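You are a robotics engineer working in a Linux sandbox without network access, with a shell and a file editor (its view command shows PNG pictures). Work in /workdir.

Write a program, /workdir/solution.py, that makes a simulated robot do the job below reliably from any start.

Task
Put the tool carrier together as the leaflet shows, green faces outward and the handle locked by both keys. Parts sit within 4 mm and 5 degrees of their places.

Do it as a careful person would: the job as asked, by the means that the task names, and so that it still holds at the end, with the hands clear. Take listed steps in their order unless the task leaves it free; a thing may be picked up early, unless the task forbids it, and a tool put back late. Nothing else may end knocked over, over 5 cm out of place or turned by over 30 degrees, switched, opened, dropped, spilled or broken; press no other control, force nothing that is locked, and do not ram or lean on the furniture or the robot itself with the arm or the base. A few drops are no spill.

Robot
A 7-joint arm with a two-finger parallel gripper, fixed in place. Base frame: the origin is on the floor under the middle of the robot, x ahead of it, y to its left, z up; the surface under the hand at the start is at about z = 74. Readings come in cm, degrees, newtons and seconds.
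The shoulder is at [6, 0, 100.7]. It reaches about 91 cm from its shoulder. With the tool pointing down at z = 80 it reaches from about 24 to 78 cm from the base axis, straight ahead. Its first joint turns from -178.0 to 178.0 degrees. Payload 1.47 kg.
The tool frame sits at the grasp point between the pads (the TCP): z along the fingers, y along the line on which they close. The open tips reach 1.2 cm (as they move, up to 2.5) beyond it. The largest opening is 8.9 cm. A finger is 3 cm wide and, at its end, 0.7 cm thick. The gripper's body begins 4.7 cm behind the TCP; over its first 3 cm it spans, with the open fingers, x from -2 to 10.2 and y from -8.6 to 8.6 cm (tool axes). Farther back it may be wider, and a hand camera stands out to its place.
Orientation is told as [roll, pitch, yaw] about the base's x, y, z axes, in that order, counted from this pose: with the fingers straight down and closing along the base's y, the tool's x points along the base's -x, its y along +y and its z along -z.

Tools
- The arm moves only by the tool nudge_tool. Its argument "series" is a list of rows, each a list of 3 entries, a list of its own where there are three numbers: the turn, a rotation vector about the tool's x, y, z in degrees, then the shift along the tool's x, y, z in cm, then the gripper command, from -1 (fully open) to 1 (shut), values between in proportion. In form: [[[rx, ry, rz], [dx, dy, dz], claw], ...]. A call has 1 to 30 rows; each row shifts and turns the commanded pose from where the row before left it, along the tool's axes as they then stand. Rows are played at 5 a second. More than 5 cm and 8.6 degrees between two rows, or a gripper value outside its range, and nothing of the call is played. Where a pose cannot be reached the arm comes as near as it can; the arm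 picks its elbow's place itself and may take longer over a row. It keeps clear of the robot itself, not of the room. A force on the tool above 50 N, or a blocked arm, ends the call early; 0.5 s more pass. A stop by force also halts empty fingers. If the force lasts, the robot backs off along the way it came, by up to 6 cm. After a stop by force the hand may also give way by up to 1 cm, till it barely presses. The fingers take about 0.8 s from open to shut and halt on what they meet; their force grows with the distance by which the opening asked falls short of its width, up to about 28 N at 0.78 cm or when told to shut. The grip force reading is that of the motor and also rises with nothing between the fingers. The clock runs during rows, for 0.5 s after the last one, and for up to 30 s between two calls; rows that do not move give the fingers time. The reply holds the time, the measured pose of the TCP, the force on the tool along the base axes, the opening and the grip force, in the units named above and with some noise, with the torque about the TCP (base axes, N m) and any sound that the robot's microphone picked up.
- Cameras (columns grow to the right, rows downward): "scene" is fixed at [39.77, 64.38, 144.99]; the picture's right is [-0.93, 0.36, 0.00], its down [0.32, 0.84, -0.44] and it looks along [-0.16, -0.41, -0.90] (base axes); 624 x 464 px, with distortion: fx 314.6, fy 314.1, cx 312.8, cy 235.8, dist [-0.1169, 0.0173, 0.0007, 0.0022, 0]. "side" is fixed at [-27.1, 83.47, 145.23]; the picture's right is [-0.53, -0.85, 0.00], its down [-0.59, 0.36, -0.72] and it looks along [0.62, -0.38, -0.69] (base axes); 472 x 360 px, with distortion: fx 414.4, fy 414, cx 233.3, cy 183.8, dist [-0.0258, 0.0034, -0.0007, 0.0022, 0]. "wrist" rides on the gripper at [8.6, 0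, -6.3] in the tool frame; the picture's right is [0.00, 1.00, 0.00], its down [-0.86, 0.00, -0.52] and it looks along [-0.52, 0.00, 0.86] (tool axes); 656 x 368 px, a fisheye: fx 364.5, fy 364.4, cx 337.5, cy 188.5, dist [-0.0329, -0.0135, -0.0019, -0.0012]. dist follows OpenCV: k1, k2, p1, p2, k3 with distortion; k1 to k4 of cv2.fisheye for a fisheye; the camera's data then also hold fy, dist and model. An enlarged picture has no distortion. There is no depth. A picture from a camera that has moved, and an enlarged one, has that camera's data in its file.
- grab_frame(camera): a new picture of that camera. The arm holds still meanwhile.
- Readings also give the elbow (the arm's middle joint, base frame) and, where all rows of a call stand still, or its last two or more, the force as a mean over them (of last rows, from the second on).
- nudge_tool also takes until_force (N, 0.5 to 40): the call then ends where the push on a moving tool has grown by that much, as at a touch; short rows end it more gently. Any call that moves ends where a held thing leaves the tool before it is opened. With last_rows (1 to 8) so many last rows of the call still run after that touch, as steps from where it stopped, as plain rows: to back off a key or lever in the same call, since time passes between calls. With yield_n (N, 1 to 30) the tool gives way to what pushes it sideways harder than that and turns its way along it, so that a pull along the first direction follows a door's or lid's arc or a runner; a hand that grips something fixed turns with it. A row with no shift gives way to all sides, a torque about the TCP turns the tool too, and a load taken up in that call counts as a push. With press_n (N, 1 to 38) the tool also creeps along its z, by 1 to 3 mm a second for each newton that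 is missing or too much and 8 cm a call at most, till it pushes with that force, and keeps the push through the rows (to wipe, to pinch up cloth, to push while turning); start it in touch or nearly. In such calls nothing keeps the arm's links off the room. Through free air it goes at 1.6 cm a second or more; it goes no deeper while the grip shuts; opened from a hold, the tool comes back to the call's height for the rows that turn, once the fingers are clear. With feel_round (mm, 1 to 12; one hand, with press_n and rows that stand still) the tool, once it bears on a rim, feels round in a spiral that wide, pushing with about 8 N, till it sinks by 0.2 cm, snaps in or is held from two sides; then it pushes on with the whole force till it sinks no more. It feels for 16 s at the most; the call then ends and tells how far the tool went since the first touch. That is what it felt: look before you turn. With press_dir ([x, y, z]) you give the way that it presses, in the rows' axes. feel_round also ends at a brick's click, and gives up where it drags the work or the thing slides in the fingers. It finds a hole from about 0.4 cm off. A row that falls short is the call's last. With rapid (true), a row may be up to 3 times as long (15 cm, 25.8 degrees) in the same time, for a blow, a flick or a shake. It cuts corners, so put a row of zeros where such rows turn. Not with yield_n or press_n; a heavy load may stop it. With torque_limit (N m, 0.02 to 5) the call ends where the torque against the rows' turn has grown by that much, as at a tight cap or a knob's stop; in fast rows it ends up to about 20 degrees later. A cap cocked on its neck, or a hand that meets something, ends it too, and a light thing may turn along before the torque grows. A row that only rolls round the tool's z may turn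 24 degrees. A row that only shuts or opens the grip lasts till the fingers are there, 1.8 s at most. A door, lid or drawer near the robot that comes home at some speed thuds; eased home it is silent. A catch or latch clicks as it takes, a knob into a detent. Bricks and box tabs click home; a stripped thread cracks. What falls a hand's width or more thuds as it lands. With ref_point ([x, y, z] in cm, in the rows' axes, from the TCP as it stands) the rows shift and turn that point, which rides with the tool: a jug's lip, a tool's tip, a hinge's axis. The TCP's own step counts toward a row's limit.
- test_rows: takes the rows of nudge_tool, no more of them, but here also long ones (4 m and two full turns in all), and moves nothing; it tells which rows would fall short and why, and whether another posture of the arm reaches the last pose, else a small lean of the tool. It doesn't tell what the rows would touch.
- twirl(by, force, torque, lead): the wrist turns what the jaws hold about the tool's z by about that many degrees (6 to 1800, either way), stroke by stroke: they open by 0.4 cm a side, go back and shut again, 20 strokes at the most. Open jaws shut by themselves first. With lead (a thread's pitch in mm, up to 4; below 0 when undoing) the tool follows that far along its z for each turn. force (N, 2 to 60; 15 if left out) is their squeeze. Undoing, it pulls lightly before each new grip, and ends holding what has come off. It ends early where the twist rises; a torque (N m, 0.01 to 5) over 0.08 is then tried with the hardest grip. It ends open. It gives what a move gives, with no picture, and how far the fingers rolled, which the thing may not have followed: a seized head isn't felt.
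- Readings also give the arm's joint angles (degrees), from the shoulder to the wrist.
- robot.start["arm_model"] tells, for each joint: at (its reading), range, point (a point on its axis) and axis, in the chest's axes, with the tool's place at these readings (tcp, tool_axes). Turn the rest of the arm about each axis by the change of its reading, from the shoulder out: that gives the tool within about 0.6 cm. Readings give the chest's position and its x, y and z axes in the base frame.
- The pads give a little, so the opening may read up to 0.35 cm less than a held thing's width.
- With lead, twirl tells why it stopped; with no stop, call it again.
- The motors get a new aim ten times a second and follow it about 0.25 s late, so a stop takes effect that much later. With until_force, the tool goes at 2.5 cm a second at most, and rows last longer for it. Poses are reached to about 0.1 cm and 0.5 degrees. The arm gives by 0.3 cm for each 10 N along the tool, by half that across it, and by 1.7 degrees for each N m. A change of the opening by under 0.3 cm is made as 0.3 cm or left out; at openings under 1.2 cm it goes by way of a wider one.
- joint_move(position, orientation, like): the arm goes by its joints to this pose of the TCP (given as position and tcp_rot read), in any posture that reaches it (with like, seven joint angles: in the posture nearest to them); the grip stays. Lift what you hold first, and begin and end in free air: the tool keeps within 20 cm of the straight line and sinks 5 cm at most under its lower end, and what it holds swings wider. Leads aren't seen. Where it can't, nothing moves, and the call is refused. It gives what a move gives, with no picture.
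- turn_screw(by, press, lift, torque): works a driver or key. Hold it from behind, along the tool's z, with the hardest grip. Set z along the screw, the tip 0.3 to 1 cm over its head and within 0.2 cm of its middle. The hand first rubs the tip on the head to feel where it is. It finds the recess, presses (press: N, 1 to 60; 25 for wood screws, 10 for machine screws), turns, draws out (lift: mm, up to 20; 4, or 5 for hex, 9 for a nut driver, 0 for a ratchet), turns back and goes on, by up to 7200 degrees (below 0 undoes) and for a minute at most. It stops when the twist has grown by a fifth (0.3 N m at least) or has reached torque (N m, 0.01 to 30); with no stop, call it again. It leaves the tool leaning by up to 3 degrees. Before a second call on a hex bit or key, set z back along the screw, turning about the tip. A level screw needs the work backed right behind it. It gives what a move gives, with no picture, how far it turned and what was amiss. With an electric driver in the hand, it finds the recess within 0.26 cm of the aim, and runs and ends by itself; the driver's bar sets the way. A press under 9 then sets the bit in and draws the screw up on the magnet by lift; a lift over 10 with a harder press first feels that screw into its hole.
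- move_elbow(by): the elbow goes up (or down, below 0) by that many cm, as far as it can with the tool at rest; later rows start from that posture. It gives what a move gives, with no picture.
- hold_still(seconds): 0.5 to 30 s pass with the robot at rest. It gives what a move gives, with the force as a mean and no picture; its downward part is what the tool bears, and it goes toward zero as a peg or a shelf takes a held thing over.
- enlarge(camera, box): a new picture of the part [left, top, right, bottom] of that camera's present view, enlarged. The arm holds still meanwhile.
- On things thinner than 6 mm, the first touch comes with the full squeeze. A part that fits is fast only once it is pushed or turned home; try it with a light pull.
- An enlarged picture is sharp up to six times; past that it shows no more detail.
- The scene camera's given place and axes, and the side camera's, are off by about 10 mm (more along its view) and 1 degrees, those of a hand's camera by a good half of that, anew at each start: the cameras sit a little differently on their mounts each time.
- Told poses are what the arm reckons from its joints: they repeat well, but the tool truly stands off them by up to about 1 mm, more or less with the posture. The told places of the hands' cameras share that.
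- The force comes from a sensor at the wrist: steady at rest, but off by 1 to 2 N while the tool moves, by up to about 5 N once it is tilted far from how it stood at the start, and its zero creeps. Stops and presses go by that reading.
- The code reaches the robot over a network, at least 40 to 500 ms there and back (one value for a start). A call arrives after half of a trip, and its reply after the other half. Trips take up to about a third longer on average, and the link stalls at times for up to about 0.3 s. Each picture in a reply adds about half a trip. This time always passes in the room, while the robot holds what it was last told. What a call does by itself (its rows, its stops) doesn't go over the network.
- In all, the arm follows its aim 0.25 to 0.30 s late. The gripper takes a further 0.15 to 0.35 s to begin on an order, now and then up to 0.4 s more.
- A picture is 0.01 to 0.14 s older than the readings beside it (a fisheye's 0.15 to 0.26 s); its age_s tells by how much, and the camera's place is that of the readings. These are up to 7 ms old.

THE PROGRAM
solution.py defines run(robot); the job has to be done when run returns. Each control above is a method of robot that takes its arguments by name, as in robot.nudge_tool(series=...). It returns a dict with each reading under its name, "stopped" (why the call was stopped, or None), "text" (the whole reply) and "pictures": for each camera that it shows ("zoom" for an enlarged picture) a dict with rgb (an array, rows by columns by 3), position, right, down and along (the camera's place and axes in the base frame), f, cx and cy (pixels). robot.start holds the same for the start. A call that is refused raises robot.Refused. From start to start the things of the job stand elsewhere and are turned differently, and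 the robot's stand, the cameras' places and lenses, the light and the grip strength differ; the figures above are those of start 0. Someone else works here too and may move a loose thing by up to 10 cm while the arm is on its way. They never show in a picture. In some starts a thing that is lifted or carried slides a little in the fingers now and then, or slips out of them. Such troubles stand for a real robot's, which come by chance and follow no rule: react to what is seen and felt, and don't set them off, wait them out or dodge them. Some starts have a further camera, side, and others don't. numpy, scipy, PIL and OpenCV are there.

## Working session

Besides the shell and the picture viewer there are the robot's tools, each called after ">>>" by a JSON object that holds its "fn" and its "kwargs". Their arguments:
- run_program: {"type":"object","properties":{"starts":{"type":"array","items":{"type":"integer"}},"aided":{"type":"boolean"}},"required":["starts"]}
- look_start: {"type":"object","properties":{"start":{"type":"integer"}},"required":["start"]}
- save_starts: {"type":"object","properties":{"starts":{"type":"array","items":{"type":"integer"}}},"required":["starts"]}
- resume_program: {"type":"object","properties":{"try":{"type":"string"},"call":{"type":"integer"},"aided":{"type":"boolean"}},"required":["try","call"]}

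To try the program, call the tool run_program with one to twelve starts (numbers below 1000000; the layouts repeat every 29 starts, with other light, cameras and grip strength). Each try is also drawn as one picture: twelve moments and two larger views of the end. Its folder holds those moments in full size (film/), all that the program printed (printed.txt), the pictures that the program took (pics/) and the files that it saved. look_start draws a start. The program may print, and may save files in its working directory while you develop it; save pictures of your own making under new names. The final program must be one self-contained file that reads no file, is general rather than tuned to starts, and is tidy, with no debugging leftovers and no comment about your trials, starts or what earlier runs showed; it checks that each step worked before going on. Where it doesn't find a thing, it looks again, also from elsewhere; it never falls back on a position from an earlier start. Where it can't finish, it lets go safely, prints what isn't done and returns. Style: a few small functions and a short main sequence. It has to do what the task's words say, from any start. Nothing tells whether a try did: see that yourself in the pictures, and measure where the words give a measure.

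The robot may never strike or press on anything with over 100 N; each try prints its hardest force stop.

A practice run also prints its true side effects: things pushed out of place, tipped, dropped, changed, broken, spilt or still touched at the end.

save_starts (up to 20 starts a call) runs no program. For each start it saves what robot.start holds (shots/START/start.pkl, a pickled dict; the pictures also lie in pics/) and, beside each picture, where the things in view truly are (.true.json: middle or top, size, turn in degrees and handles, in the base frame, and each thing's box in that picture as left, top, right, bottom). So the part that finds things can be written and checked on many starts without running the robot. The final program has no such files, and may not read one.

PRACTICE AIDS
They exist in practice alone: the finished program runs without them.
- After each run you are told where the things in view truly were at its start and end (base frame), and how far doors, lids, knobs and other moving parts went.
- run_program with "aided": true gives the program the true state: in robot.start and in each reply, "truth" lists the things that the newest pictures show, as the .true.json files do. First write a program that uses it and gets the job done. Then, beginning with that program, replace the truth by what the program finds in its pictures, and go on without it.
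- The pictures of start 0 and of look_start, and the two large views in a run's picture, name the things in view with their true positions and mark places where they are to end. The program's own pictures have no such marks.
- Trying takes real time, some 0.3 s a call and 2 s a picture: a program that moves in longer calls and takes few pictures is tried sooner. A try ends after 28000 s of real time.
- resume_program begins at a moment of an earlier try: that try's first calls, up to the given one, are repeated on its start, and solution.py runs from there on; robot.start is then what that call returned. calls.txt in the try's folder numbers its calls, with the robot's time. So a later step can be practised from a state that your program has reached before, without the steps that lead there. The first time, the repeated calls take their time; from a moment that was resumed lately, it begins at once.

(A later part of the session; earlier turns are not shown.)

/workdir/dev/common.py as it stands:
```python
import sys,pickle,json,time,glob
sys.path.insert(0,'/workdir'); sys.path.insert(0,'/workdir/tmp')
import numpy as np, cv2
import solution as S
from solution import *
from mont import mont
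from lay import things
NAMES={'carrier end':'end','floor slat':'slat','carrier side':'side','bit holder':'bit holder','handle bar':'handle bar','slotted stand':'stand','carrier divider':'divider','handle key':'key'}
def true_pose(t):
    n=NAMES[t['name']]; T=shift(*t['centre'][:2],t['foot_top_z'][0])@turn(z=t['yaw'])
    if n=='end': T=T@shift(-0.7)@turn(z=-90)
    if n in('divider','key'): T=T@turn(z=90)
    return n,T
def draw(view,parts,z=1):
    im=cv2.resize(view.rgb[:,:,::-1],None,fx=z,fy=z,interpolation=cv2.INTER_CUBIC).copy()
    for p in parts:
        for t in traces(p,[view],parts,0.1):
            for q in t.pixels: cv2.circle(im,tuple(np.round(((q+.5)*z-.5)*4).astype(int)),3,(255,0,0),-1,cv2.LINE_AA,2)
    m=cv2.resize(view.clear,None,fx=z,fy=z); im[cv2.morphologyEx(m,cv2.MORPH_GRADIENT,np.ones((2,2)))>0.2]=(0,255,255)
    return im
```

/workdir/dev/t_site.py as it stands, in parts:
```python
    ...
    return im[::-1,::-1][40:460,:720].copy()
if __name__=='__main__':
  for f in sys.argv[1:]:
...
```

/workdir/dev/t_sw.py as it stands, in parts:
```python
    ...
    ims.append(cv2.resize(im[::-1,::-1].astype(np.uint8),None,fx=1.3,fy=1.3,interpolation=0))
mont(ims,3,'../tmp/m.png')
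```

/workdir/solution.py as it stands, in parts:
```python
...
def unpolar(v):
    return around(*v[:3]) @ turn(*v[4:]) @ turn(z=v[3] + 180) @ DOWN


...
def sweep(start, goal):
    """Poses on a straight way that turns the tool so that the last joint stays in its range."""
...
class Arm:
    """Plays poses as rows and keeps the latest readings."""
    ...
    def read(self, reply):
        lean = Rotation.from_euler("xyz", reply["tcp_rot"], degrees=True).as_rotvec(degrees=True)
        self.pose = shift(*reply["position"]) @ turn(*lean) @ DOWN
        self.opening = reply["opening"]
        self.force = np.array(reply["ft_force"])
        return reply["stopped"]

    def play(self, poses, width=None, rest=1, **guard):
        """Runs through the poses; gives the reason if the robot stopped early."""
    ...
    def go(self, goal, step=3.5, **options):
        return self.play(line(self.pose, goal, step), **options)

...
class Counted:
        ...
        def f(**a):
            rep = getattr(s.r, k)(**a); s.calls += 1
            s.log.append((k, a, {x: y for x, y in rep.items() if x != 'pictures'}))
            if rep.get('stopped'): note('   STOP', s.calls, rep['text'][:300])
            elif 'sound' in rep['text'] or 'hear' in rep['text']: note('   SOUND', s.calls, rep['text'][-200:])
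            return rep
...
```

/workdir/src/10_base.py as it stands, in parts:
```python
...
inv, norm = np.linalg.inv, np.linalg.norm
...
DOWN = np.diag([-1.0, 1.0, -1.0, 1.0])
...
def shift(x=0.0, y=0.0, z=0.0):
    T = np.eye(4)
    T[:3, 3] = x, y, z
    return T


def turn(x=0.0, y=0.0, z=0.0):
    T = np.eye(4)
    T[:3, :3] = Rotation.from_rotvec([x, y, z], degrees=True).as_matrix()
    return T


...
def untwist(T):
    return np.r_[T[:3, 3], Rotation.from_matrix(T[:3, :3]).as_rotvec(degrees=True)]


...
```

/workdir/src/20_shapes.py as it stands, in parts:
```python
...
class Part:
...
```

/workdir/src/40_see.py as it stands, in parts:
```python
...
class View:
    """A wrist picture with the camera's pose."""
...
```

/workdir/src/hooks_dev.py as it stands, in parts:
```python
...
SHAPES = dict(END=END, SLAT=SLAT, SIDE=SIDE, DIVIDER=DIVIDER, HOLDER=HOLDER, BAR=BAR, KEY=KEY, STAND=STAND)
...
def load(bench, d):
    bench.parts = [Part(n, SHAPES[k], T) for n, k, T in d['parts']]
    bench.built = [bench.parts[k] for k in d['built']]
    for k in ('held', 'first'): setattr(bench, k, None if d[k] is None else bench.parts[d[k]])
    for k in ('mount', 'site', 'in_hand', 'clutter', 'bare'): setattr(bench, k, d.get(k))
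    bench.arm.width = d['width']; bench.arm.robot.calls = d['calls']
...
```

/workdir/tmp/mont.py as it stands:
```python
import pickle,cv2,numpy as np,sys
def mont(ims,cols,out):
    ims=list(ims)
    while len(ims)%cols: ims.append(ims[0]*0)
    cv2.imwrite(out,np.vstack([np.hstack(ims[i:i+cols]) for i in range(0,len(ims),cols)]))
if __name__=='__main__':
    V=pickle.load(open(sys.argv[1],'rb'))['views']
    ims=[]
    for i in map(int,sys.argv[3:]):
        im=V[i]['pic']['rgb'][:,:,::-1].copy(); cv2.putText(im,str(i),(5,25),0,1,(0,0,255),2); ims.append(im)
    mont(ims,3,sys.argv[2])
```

```bash
cd /workdir/dev; cat > snap.py <<'EOF'
from common import *
def load_snap(run,k):
    d=pickle.load(open(f'/workdir/runs/{run}/snap{k:03d}.pkl','rb'))
    T=d['told']
    pic=dict(rgb=cv2.imdecode(d['jpg'],1),f=d['f'],cx=d['c'][0],cy=d['c'][1],right=T[:3,0],down=T[:3,1],along=T[:3,2],position=T[:3,3])
    v=View(pic,d['opening'],d['mount']); parts=[Part(n,SHAPES[k],T) for n,k,T in d['parts']]
    return d,v,parts
if __name__=='__main__':
    ims=[]
    for k in map(int,sys.argv[2:]):
        d,v,parts=load_snap(sys.argv[1],k); im=draw(v,parts); cv2.putText(im,str(k),(5,25),0,1,(0,0,255),2); ims.append(im)
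    mont(ims,min(3,len(ims)),'../tmp/m.png')
EOF
python3 snap.py 011_start0 2 5 8 13 14 18; python3 - <<'EOF'
import pickle,numpy as np
L=pickle.load(open('/workdir/runs/011_start0/calls.pkl','rb'))
for i,(k,a,r) in list(enumerate(L))[35:58]:
    if k=='nudge_tool':
        s=a['series']; print(i,len(s),np.round(np.sum([x[0] for x in s],0),2),np.round(np.sum([x[1] for x in s],0),2),r['time'],r['position'],r['tcp_rot'],r['joint angles'])
EOF
```

```text
36 3 [ 0.1  -0.1  -0.62] [-0.38 -0.13  4.34] 121.2 [32.81, 58.4, 92.05] [0.2, -0.1, -136.2] [62.5, 37.1, 4.4, 72.5, -3.0, 70.6, 23.1]
37 2 [0.2  0.1  0.38] [ 0.04 -0.05  0.01] 122.6 [32.86, 58.5, 92.02] [0.2, -0.1, -136.7] [62.5, 37.4, 4.3, 72.1, -2.9, 70.7, 23.6]
38 2 [ 0.2   0.1  -0.12] [-0.07 -0.01 -0.02] 123.9 [32.72, 58.45, 92.07] [-0.5, 0.2, -136.7] [62.2, 36.7, 4.5, 73.3, -2.5, 69.7, 23.3]
39 2 [-0.5  -0.2  -0.12] [0.07 0.05 0.03] 125.3 [32.83, 58.44, 92.08] [0.2, 0.0, -136.7] [62.5, 37.2, 4.3, 72.4, -2.9, 70.6, 23.6]
40 2 [ 0.2   0.   -0.12] [-0.01 -0.04  0.04] 126.7 [32.73, 58.44, 91.93] [0.2, 0.0, -136.2] [62.5, 37.2, 4.4, 72.5, -3.0, 70.5, 23.2]
41 10 [0.2  0.   0.38] [0.07 0.02 4.39] 129.6 [32.83, 58.57, 87.53] [-0.3, -0.3, -136.7] [62.1, 39.4, 4.6, 76.2, -2.8, 64.6, 23.5]
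42 2 [-0.3   0.3  -0.12] [-0.1   0.06 -0.01] 131.0 [32.85, 58.42, 87.57] [0.0, 0.4, -136.7] [62.3, 38.6, 4.4, 77.6, -3.2, 63.5, 23.8]
43 2 [-0.   -0.4  -0.12] [-0.01 -0.06  0.03] 132.3 [32.77, 58.46, 87.53] [0.2, -0.1, -136.7] [62.4, 39.1, 4.4, 76.7, -3.2, 64.4, 23.9]
44 2 [ 0.2   0.1  -0.12] [ 0.02  0.02 -0.01] 133.7 [32.81, 58.45, 87.55] [-0.1, -0.2, -136.3] [62.1, 39.1, 4.6, 76.6, -3.0, 64.5, 23.3]
45 2 [-0.1   0.2   0.28] [ 0.   -0.02  0.01] 135.1 [32.81, 58.44, 87.55] [-0.1, -0.2, -136.3] [62.1, 39.1, 4.6, 76.7, -3.0, 64.5, 23.3]
46 2 [-0.1   0.2   0.28] [ 0.01 -0.02  0.01] 136.4 [32.8, 58.54, 87.53] [0.2, 0.5, -136.8] [62.5, 38.8, 4.3, 77.3, -3.4, 63.6, 24.2]
47 1 [0. 0. 0.] [0. 0. 0.] 138.3 [32.8, 58.54, 87.54] [0.1, 0.5, -136.8] [62.5, 38.8, 4.3, 77.3, -3.4, 63.6, 24.1]
48 5 [-0. -0.  0.] [ 0.02  0.   -2.5 ] 140.3 [32.8, 58.52, 90.02] [0.1, 0.5, -136.8] [62.4, 37.7, 4.5, 75.1, -3.3, 67.0, 24.1]
49 30 [-4.6000e-01 -1.6000e-01  1.6823e+02] [ 31.31   6.75 -14.92] 147.6 [63.65, 22.81, 105.18] [0.1, 0.0, 54.9] [38.5, 34.7, -29.4, 58.5, 16.3, 90.5, 138.9]
50 10 [-0.02  0.01  7.18] [ 0.5  -1.99 15.  ] 150.6 [64.98, 21.23, 90.1] [0.1, 0.2, 47.6] [41.9, 37.9, -31.1, 79.9, 20.0, 67.9, 141.0]
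52 2 [ 0.07  1.7  -0.19] [-0.14 -0.03  1.8 ] 152.7 [65.09, 21.34, 88.24] [0.0, 1.8, 47.6] [41.5, 40.5, -30.7, 78.6, 19.9, 68.0, 141.3]
53 2 [-0.03  0.1  -0.2 ] [ 0.02 -0.02 -0.06] 154.1 [65.15, 21.35, 88.39] [-0.1, 1.7, 48.1] [41.5, 40.4, -30.6, 78.5, 19.8, 68.0, 140.9]
54 2 [-0.15  0.2   0.3 ] [0.07 0.01 0.1 ] 155.4 [65.06, 21.23, 88.31] [0.1, 2.1, 47.8] [41.4, 40.6, -30.7, 78.2, 19.8, 68.5, 141.2]
55 2 [ 0.06 -0.2   0.  ] [-0.08  0.03  0.01] 156.8 [65.12, 21.33, 88.23] [0.1, 2.1, 47.8] [41.3, 40.8, -30.6, 78.0, 19.9, 68.5, 141.2]
56 2 [ 0.06 -0.2   0.  ] [ 0.04  0.   -0.06] 158.1 [65.13, 21.34, 88.31] [0.1, 2.1, 47.8] [41.3, 40.7, -30.6, 78.0, 19.8, 68.6, 141.2]
57 5 [ 0.06 -0.2   0.  ] [0.03 0.   0.5 ] 160.1 [65.04, 21.22, 87.79] [-0.2, 1.4, 47.8] [41.7, 40.2, -30.6, 79.9, 20.0, 66.6, 140.9]
```

View /workdir/tmp/m.png

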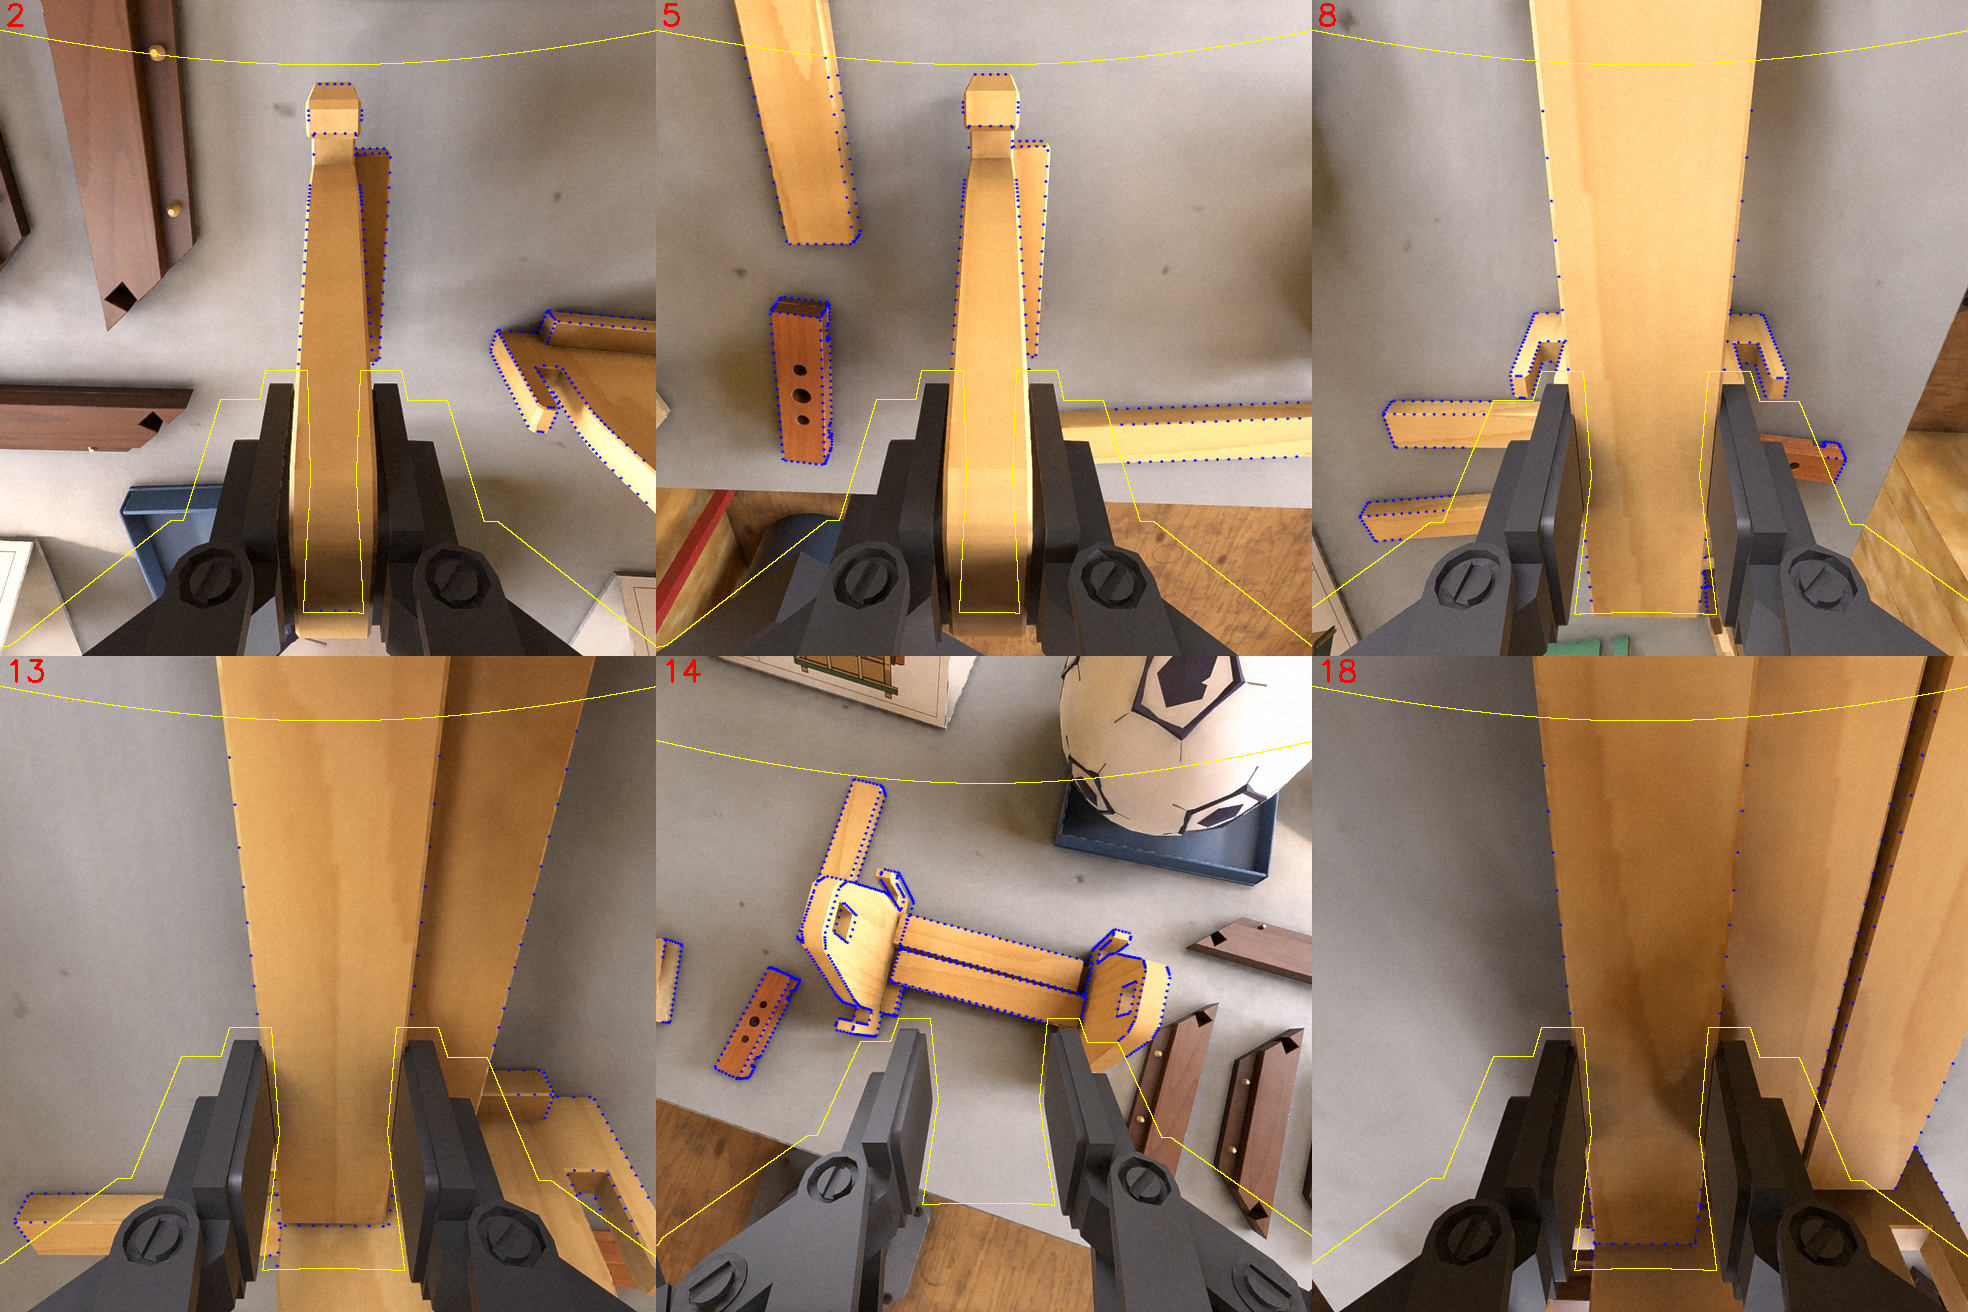

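```bash
cd /workdir/dev; cat > cmd.py <<'EOF'
from common import *
L=pickle.load(open(f'/workdir/runs/{sys.argv[1]}/calls.pkl','rb'))
a0,a1=map(int,sys.argv[2:4])
def P(r): return shift(*r['position'])@turn(*Rotation.from_euler('xyz',r['tcp_rot'],degrees=True).as_rotvec(degrees=True))@DOWN
st=pickle.load(open(f'/workdir/shots/{int(sys.argv[1].split("start")[1])%29}/start.pkl','rb'))
C=P(st); prev=C
np.set_printoptions(precision=2,suppress=True,linewidth=200,floatmode='fixed',sign=' ')
for i,(k,a,r) in enumerate(L):
    if k!='nudge_tool': continue
    C0=C
    for row in a['series']: C=C@shift(*row[1])@turn(*row[0])
    M=P(r)
    if a0<=i<a1: print(i,'%2d'%len(a['series']),'cmd',untwist(inv(C0)@C),'err',untwist(inv(C)@M))
EOF
python3 cmd.py 011_start0 34 62; python3 cmd.py 011_start0 150 176
```

```text
34 29 cmd [ 50.37 -39.15  29.26  -3.82 -13.45  31.54] err [ 0.07 -0.01  0.03  0.10 -0.02  0.28]
36  3 cmd [-0.39 -0.13  4.34  0.10 -0.10 -0.62] err [ 0.03  0.04  0.02 -0.10 -0.12 -0.10]
37  2 cmd [ 0.04 -0.05  0.01  0.20  0.10  0.38] err [ 0.10  0.05  0.04 -0.29 -0.22  0.01]
38  2 cmd [-0.07 -0.01 -0.02  0.20  0.10 -0.12] err [ 0.03  0.00  0.02  0.21 -0.02  0.13]
39  2 cmd [ 0.07  0.05  0.03 -0.50 -0.20 -0.12] err [ 0.04  0.04 -0.02  0.01 -0.02  0.25]
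40  2 cmd [-0.01 -0.04  0.04  0.20  0.00 -0.12] err [-0.03  0.01  0.10 -0.18 -0.02 -0.13]
41 10 cmd [ 0.07  0.02  4.39  0.20  0.00  0.38] err [ 0.07 -0.04  0.11  0.12 -0.32 -0.01]
42  2 cmd [-0.10  0.06 -0.01 -0.30  0.30 -0.12] err [ 0.08  0.03  0.09  0.12  0.08  0.10]
43  2 cmd [-0.01 -0.06  0.03 -0.00 -0.40 -0.12] err [ 0.05  0.01  0.10 -0.07 -0.03  0.22]
44  2 cmd [ 0.02  0.02 -0.01  0.20  0.10 -0.12] err [ 0.05  0.02  0.09  0.03 -0.23 -0.06]
45  2 cmd [ 0.00 -0.02  0.01 -0.10  0.20  0.28] err [ 0.05  0.05  0.09  0.13 -0.43 -0.34]
46  2 cmd [ 0.01 -0.02  0.01 -0.10  0.20  0.28] err [ 0.10 -0.01  0.10 -0.06  0.07 -0.12]
47  1 cmd [ 0.00 -0.00  0.00 -0.00  0.00 -0.00] err [ 0.10 -0.01  0.09  0.04  0.07 -0.12]
48  5 cmd [ 0.02  0.00 -2.50 -0.00 -0.00 -0.00] err [ 0.08  0.00  0.11  0.04  0.07 -0.12]
49 30 cmd [ -1.76  47.23 -14.94  -0.70  -0.20 168.22] err [-0.10  0.01 -0.01 -0.14 -0.07 -0.05]
50 10 cmd [ 0.50 -1.99 15.00 -0.02  0.01  7.18] err [-0.09  0.03  0.07 -0.13  0.13  0.07]
52  2 cmd [-0.14 -0.03  1.80  0.07  1.70 -0.19] err [-0.12  0.05  0.13 -0.10  0.03  0.26]
53  2 cmd [ 0.02 -0.02 -0.06 -0.03  0.10 -0.20] err [-0.19  0.04  0.03  0.05 -0.17 -0.04]
54  2 cmd [ 0.07  0.01  0.10 -0.15  0.20  0.30] err [-0.11  0.01  0.02 -0.02  0.03 -0.04]
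55  2 cmd [-0.08  0.03  0.01  0.06 -0.20  0.00] err [-0.14  0.01  0.09 -0.08  0.23 -0.05]
56  2 cmd [ 0.04  0.00 -0.06  0.06 -0.20  0.00] err [-0.19  0.00  0.07 -0.14  0.43 -0.05]
57  5 cmd [ 0.03  0.00  0.50  0.06 -0.20  0.00] err [-0.09 -0.01  0.10  0.10 -0.07 -0.05]
58  1 cmd [ 0.00  0.00  0.00  0.00 -0.00 -0.00] err [-0.10 -0.02  0.07  0.10 -0.07 -0.05]
59  3 cmd [ 0.05 -0.01 -2.00  0.00 -0.00 -0.00] err [-0.16 -0.06  0.04  0.10 -0.07 -0.05]
60  3 cmd [ 0.07 -0.01 -3.00  0.00 -0.00 -0.00] err [-0.07 -0.04  0.03  0.10 -0.07 -0.05]
61 27 cmd [  -1.15    7.46   -8.86   17.74    7.50 -123.90] err [ 0.07 -0.03  0.11  0.17 -0.08  0.14]
150  1 cmd [ 0.00  0.00  0.00 -0.00 -0.00 -0.00] err [ 0.05 -0.01  0.10 -0.08  0.12 -0.20]
151  5 cmd [-0.23 -0.00 -2.49 -0.00 -0.00 -0.00] err [ 0.07 -0.02  0.11 -0.08  0.12 -0.20]
152 26 cmd [-10.98  21.49 -13.29   8.65   0.15  96.89] err [ 0.06 -0.09  0.07  0.12 -0.25 -0.19]
154  2 cmd [-0.00  0.05  0.04 -0.01 -0.14 -0.06] err [ 0.07 -0.14  0.03  0.13 -0.11 -0.14]
155  2 cmd [-0.00  0.05  0.04 -0.01 -0.14 -0.06] err [ 0.09 -0.16  0.13  0.14  0.04 -0.08]
156  2 cmd [-0.02  0.02 -0.09 -0.01 -0.14 -0.06] err [ 0.05 -0.14  0.12  0.15  0.18 -0.03]
157  2 cmd [ 0.04 -0.02  0.00 -0.01 -0.14 -0.06] err [ 0.01 -0.11  0.16 -0.09 -0.17 -0.47]
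158  2 cmd [ 0.04 -0.03 -0.04  0.24  0.35  0.44] err [ 0.07 -0.12  0.17 -0.08 -0.03 -0.41]
159 18 cmd [ 1.14  0.02 12.94 -0.01 -0.14 -0.06] err [ 0.09 -0.12  0.13 -0.07  0.12 -0.36]
160  2 cmd [-0.02  0.01  0.04 -0.01 -0.14 -0.06] err [ 0.10 -0.14  0.07 -0.06  0.26 -0.30]
161  2 cmd [-0.01  0.02  0.06 -0.01 -0.14 -0.06] err [ 0.08 -0.11  0.17  0.25 -0.30 -0.25]
162  2 cmd [ 0.02 -0.03 -0.10 -0.31  0.56 -0.06] err [ 0.04 -0.17  0.10  0.26 -0.15 -0.19]
163  2 cmd [ 0.04  0.05  0.07 -0.01 -0.14 -0.06] err [ 0.05 -0.09  0.06  0.27 -0.11 -0.14]
165  7 cmd [-0.88 -0.04  0.74 -0.01  2.89  0.03] err [ 0.10 -0.10  0.13  0.28 -0.40 -0.16]
166  2 cmd [-0.06  0.01 -0.06 -0.01  0.29  0.03] err [ 0.05 -0.17  0.08 -0.01  0.00 -0.19]
167  2 cmd [ 0.05  0.06  0.04  0.29 -0.41  0.03] err [ 0.04 -0.16  0.14  0.10  0.11 -0.22]
168  2 cmd [ 0.01 -0.01 -0.06 -0.11 -0.11  0.03] err [ 0.05 -0.13  0.09  0.10 -0.18 -0.25]
169  2 cmd [-0.01 -0.03  0.05 -0.01  0.29  0.03] err [ 0.04 -0.07  0.07  0.21 -0.08 -0.29]
170 11 cmd [ 0.07 -0.06  1.42 -0.11 -0.11  0.03] err [ 0.06 -0.23 -0.03  0.32  0.13 -0.32]
171  1 cmd [ 0.00  0.00 -0.00  0.00 -0.00 -0.00] err [ 0.08 -0.22  0.02  0.02 -0.07 -0.22]
172  3 cmd [-0.09  0.01 -2.00  0.00  0.00 -0.00] err [ 0.09 -0.18  0.06  0.12 -0.07 -0.32]
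173 10 cmd [ -0.52   0.02 -11.99   0.00  -0.00  -0.00] err [ 0.13 -0.18  0.06  0.12 -0.17 -0.32]
174 16 cmd [  5.40   1.73  -8.85   3.93  17.07 -35.31] err [ 0.25 -0.14  0.14  0.29 -0.06 -0.25]
```

```bash
cd /workdir/src; cat > hooks_ramp.py <<'EOF'
def run(robot):
    arm=Arm(robot); f=open('log.txt','w')
    arm.play(sweep(arm.pose,unpolar([40,52,105,20,0,0])))
    arm.go(unpolar([40,52,105,20,0,0]),rest=3)
    def rows(*R):
        arm.read(robot.nudge_tool(series=[[list(map(float,r[3:])),list(map(float,r[:3])),-1] for r in R]+[[[0,0,0],[0,0,0],-1]]))
    np.set_printoptions(precision=2,suppress=True,linewidth=200,floatmode='fixed',sign=' ')
    E=np.eye(6)
    for name,ax,st,n in (('yaw',5,.1,12),('pitch',4,.1,12),('x',0,.025,10),('z',2,.025,10)):
        M=arm.pose; print(name,file=f)
        for k in range(n):
            rows(E[ax]*st); print('%.3f'%(st*(k+1)),untwist(inv(M)@arm.pose),file=f)
    M=arm.pose; print('return from afar',file=f)
    for v in (E[2]*-1,E[2]*1,E[0],-E[0],E[5]*2,-E[5]*2,E[4]*2,-E[4]*2,E[2]*-1):
        rows(v,0*v,-v); print(v,untwist(inv(M)@arm.pose),file=f)
    print('ramp with excursion',file=f)
    for ax,st in ((5,.1),(4,.1),(0,.025)):
      M=arm.pose
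      for k in range(6):
        v=E[ax]*st*15; rows(v,0*v,-v+E[ax]*st); print(ax,'%.3f'%(st*(k+1)),untwist(inv(M)@arm.pose),file=f)
    f.close()
EOF
cat [0-9]*.py hooks_ramp.py > ../solution.py
```

```text
(no output)
```

>>> {"fn": "run_program", "kwargs": {"starts": [0], "aided": true}}

```text
start 0: the program ran to its end; ended at 115 s after 73 calls; force stops 0; side effects: none; picture: runs/012_start0/film.png
truly, at the start (base frame, cm): carrier end middle [33.3, 57.9, 81.5], turned -47.0 degrees; carrier end middle [57.6, 35.9, 81.5], turned -138.0 degrees; floor slat middle [47.7, 54.7, 74.7], turned 54.0 degrees; floor slat middle [51.4, 45.2, 74.7], turned 48.0 degrees; floor slat middle [51.0, 17.9, 74.7], turned -40.0 degrees; carrier side middle [31.4, 69.1, 77.2], turned 61.0 degrees; carrier divider middle [21.4, 45.0, 76.4], turned 61.0 degrees; handle key middle [29.1, 40.8, 77.3], turned 61.0 degrees; carrier side middle [19.4, 67.8, 77.2], turned -127.0 degrees; carrier divider middle [23.8, 49.2, 76.4], turned 61.0 degrees; handle key middle [31.5, 45.0, 77.3], turned 61.0 degrees; bit holder middle [38.1, 34.5, 74.8], turned -141.0 degrees; handle bar middle [16.9, 76.4, 75.1], turned 50.0 degrees; slotted stand middle [24.7, 46.0, 74.9], turned -29.0 degrees
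truly, at the end (base frame, cm): carrier end middle [33.3, 57.9, 81.5], turned -47.0 degrees; carrier end middle [57.6, 35.9, 81.5], turned -138.0 degrees; floor slat middle [47.7, 54.7, 74.7], turned 54.0 degrees; floor slat middle [51.4, 45.2, 74.7], turned 48.0 degrees; floor slat middle [51.0, 17.9, 74.7], turned -40.0 degrees; carrier side middle [31.4, 69.1, 77.2], turned 61.0 degrees; carrier divider middle [21.4, 45.0, 76.4], turned 61.0 degrees; handle key middle [29.1, 40.8, 77.3], turned 61.0 degrees; carrier side middle [19.4, 67.8, 77.2], turned -127.0 degrees; carrier divider middle [23.8, 49.2, 76.4], turned 61.0 degrees; handle key middle [31.5, 45.0, 77.3], turned 61.0 degrees; bit holder middle [38.1, 34.5, 74.8], turned -141.0 degrees; handle bar middle [16.9, 76.4, 75.1], turned 50.0 degrees; slotted stand middle [24.7, 46.0, 74.9], turned -29.0 degrees; soccer ball middle [81.6, 39.3, 84.2], turned -51.0 degrees; walnut rail middle [68.0, 12.1, 74.9], turned 44.0 degrees
```

```bash
cd /workdir; cat runs/012_start0/log.txt
```

```text
yaw
0.100 [-0.00  0.00 -0.01 -0.00  0.00  0.00]
0.200 [-0.00  0.00 -0.01 -0.00  0.00  0.00]
0.300 [-0.00  0.00 -0.01 -0.00  0.00  0.00]
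0.400 [-0.00  0.00 -0.01 -0.00 -0.00  0.50]
0.500 [-0.00  0.00 -0.01 -0.00 -0.00  0.50]
0.600 [-0.00  0.00 -0.01 -0.00 -0.00  0.50]
0.700 [-0.00  0.00 -0.01 -0.00 -0.00  0.50]
0.800 [-0.00  0.00 -0.01 -0.00 -0.00  0.50]
0.900 [-0.00  0.00 -0.01 -0.00 -0.01  1.00]
1.000 [-0.00  0.00 -0.01 -0.00 -0.01  1.00]
1.100 [-0.00  0.00 -0.01 -0.00 -0.01  1.00]
1.200 [-0.00  0.00 -0.01 -0.00 -0.01  1.00]
pitch
0.100 [-0.00 -0.00  0.00  0.00  0.00 -0.00]
0.200 [-0.00 -0.00  0.00  0.00  0.00 -0.00]
0.300 [-0.01  0.01  0.01  0.10  0.50  0.00]
0.400 [-0.01  0.01  0.00  0.10  0.50  0.00]
0.500 [-0.01  0.01  0.00  0.10  0.50  0.00]
0.600 [-0.01  0.01  0.00  0.10  0.50  0.00]
0.700 [-0.01  0.01  0.00  0.10  0.50  0.00]
0.800 [-0.02  0.00  0.01  0.20  1.00  0.00]
0.900 [-0.02  0.00  0.00  0.20  1.00  0.00]
1.000 [-0.02  0.00  0.00  0.20  1.00  0.00]
1.100 [-0.02  0.00  0.00  0.20  1.00  0.00]
1.200 [-0.02  0.00  0.00  0.20  1.00  0.00]
x
0.025 [ 0.12 -0.03  0.00  0.00 -0.00 -0.00]
0.050 [ 0.12 -0.03  0.00  0.00 -0.00 -0.00]
0.075 [ 0.12 -0.03  0.00  0.00 -0.00 -0.00]
0.100 [ 0.12 -0.03  0.00  0.00 -0.00 -0.00]
0.125 [ 0.11 -0.02  0.00  0.00 -0.00 -0.00]
0.150 [ 0.17 -0.03 -0.01  0.00 -0.00 -0.00]
0.175 [ 0.16 -0.02 -0.01  0.00 -0.00 -0.00]
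0.200 [ 0.16 -0.03 -0.01  0.00 -0.00 -0.00]
0.225 [ 0.24 -0.03 -0.05  0.00 -0.00 -0.00]
0.250 [ 0.24 -0.03 -0.04  0.00 -0.00 -0.00]
z
0.025 [ 0.00 -0.00  0.00  0.00 -0.00 -0.00]
0.050 [ 0.00 -0.00  0.00  0.00 -0.00 -0.00]
0.075 [ 0.00 -0.00  0.00  0.00 -0.00 -0.00]
0.100 [ 0.01 -0.02  0.14  0.00 -0.00 -0.00]
0.125 [ 0.01 -0.02  0.13  0.00 -0.00 -0.00]
0.150 [ 0.01 -0.02  0.13  0.00 -0.00 -0.00]
0.175 [ 0.01 -0.02  0.13  0.00 -0.00 -0.00]
0.200 [ 0.01 -0.02  0.13  0.00 -0.00 -0.00]
0.225 [ 0.00 -0.03  0.21  0.00 -0.00 -0.00]
0.250 [ 0.01 -0.02  0.21  0.00 -0.00 -0.00]
return from afar
[-0.00 -0.00 -1.00 -0.00 -0.00 -0.00] [-0.01 -0.00  0.03  0.00 -0.00 -0.00]
[ 0.00  0.00  1.00  0.00  0.00  0.00] [-0.01 -0.00 -0.00  0.00 -0.00 -0.00]
[ 1.00  0.00  0.00  0.00  0.00  0.00] [-0.02 -0.01  0.02  0.00 -0.00 -0.00]
[-1.00 -0.00 -0.00 -0.00 -0.00 -0.00] [-0.05 -0.01 -0.00  0.00 -0.00 -0.00]
[ 0.00  0.00  0.00  0.00  0.00  2.00] [-0.00 -0.04  0.01  0.09  0.30  0.30]
[-0.00 -0.00 -0.00 -0.00 -0.00 -2.00] [-0.01 -0.04  0.01  0.10  0.30  0.10]
[ 0.00  0.00  0.00  0.00  2.00  0.00] [ 0.02 -0.00  0.01 -0.20  0.60  0.10]
[-0.00 -0.00 -0.00 -0.00 -2.00 -0.00] [-0.03  0.04 -0.00  0.10  0.20  0.10]
[-0.00 -0.00 -1.00 -0.00 -0.00 -0.00] [-0.01  0.05  0.01  0.10  0.20  0.10]
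ramp with excursion
5 0.100 [ 0.00  0.00 -0.02 -0.01 -0.00  0.40]
5 0.200 [ 0.00  0.00 -0.02 -0.01 -0.00  0.40]
5 0.300 [ 0.00  0.00 -0.01 -0.00 -0.00  0.20]
5 0.400 [-0.01  0.01 -0.01 -0.01  0.00  0.70]
5 0.500 [-0.02 -0.09 -0.01 -0.01  0.00  0.70]
5 0.600 [-0.02 -0.09 -0.00 -0.01  0.00  0.70]
4 0.100 [ 0.03  0.04  0.00  0.10  0.20 -0.00]
4 0.200 [ 0.03  0.06  0.01 -0.30  0.50  0.00]
4 0.300 [ 0.01  0.06  0.00 -0.30  0.50  0.00]
4 0.400 [ 0.00  0.06 -0.01 -0.30  0.50  0.00]
4 0.500 [ 0.02  0.05 -0.03 -0.20  0.80  0.00]
4 0.600 [ 0.02  0.05 -0.05 -0.20  0.80  0.00]
0 0.025 [ 0.04  0.00  0.00  0.00  0.00 -0.00]
0 0.050 [ 0.09 -0.04  0.05  0.00  0.00 -0.00]
0 0.075 [ 0.09 -0.04  0.07  0.00  0.00 -0.00]
0 0.100 [ 0.09 -0.04  0.08  0.00  0.00 -0.00]
0 0.125 [ 0.20 -0.00  0.02  0.00  0.00 -0.00]
0 0.150 [ 0.18  0.01  0.03  0.00  0.00 -0.00]
```

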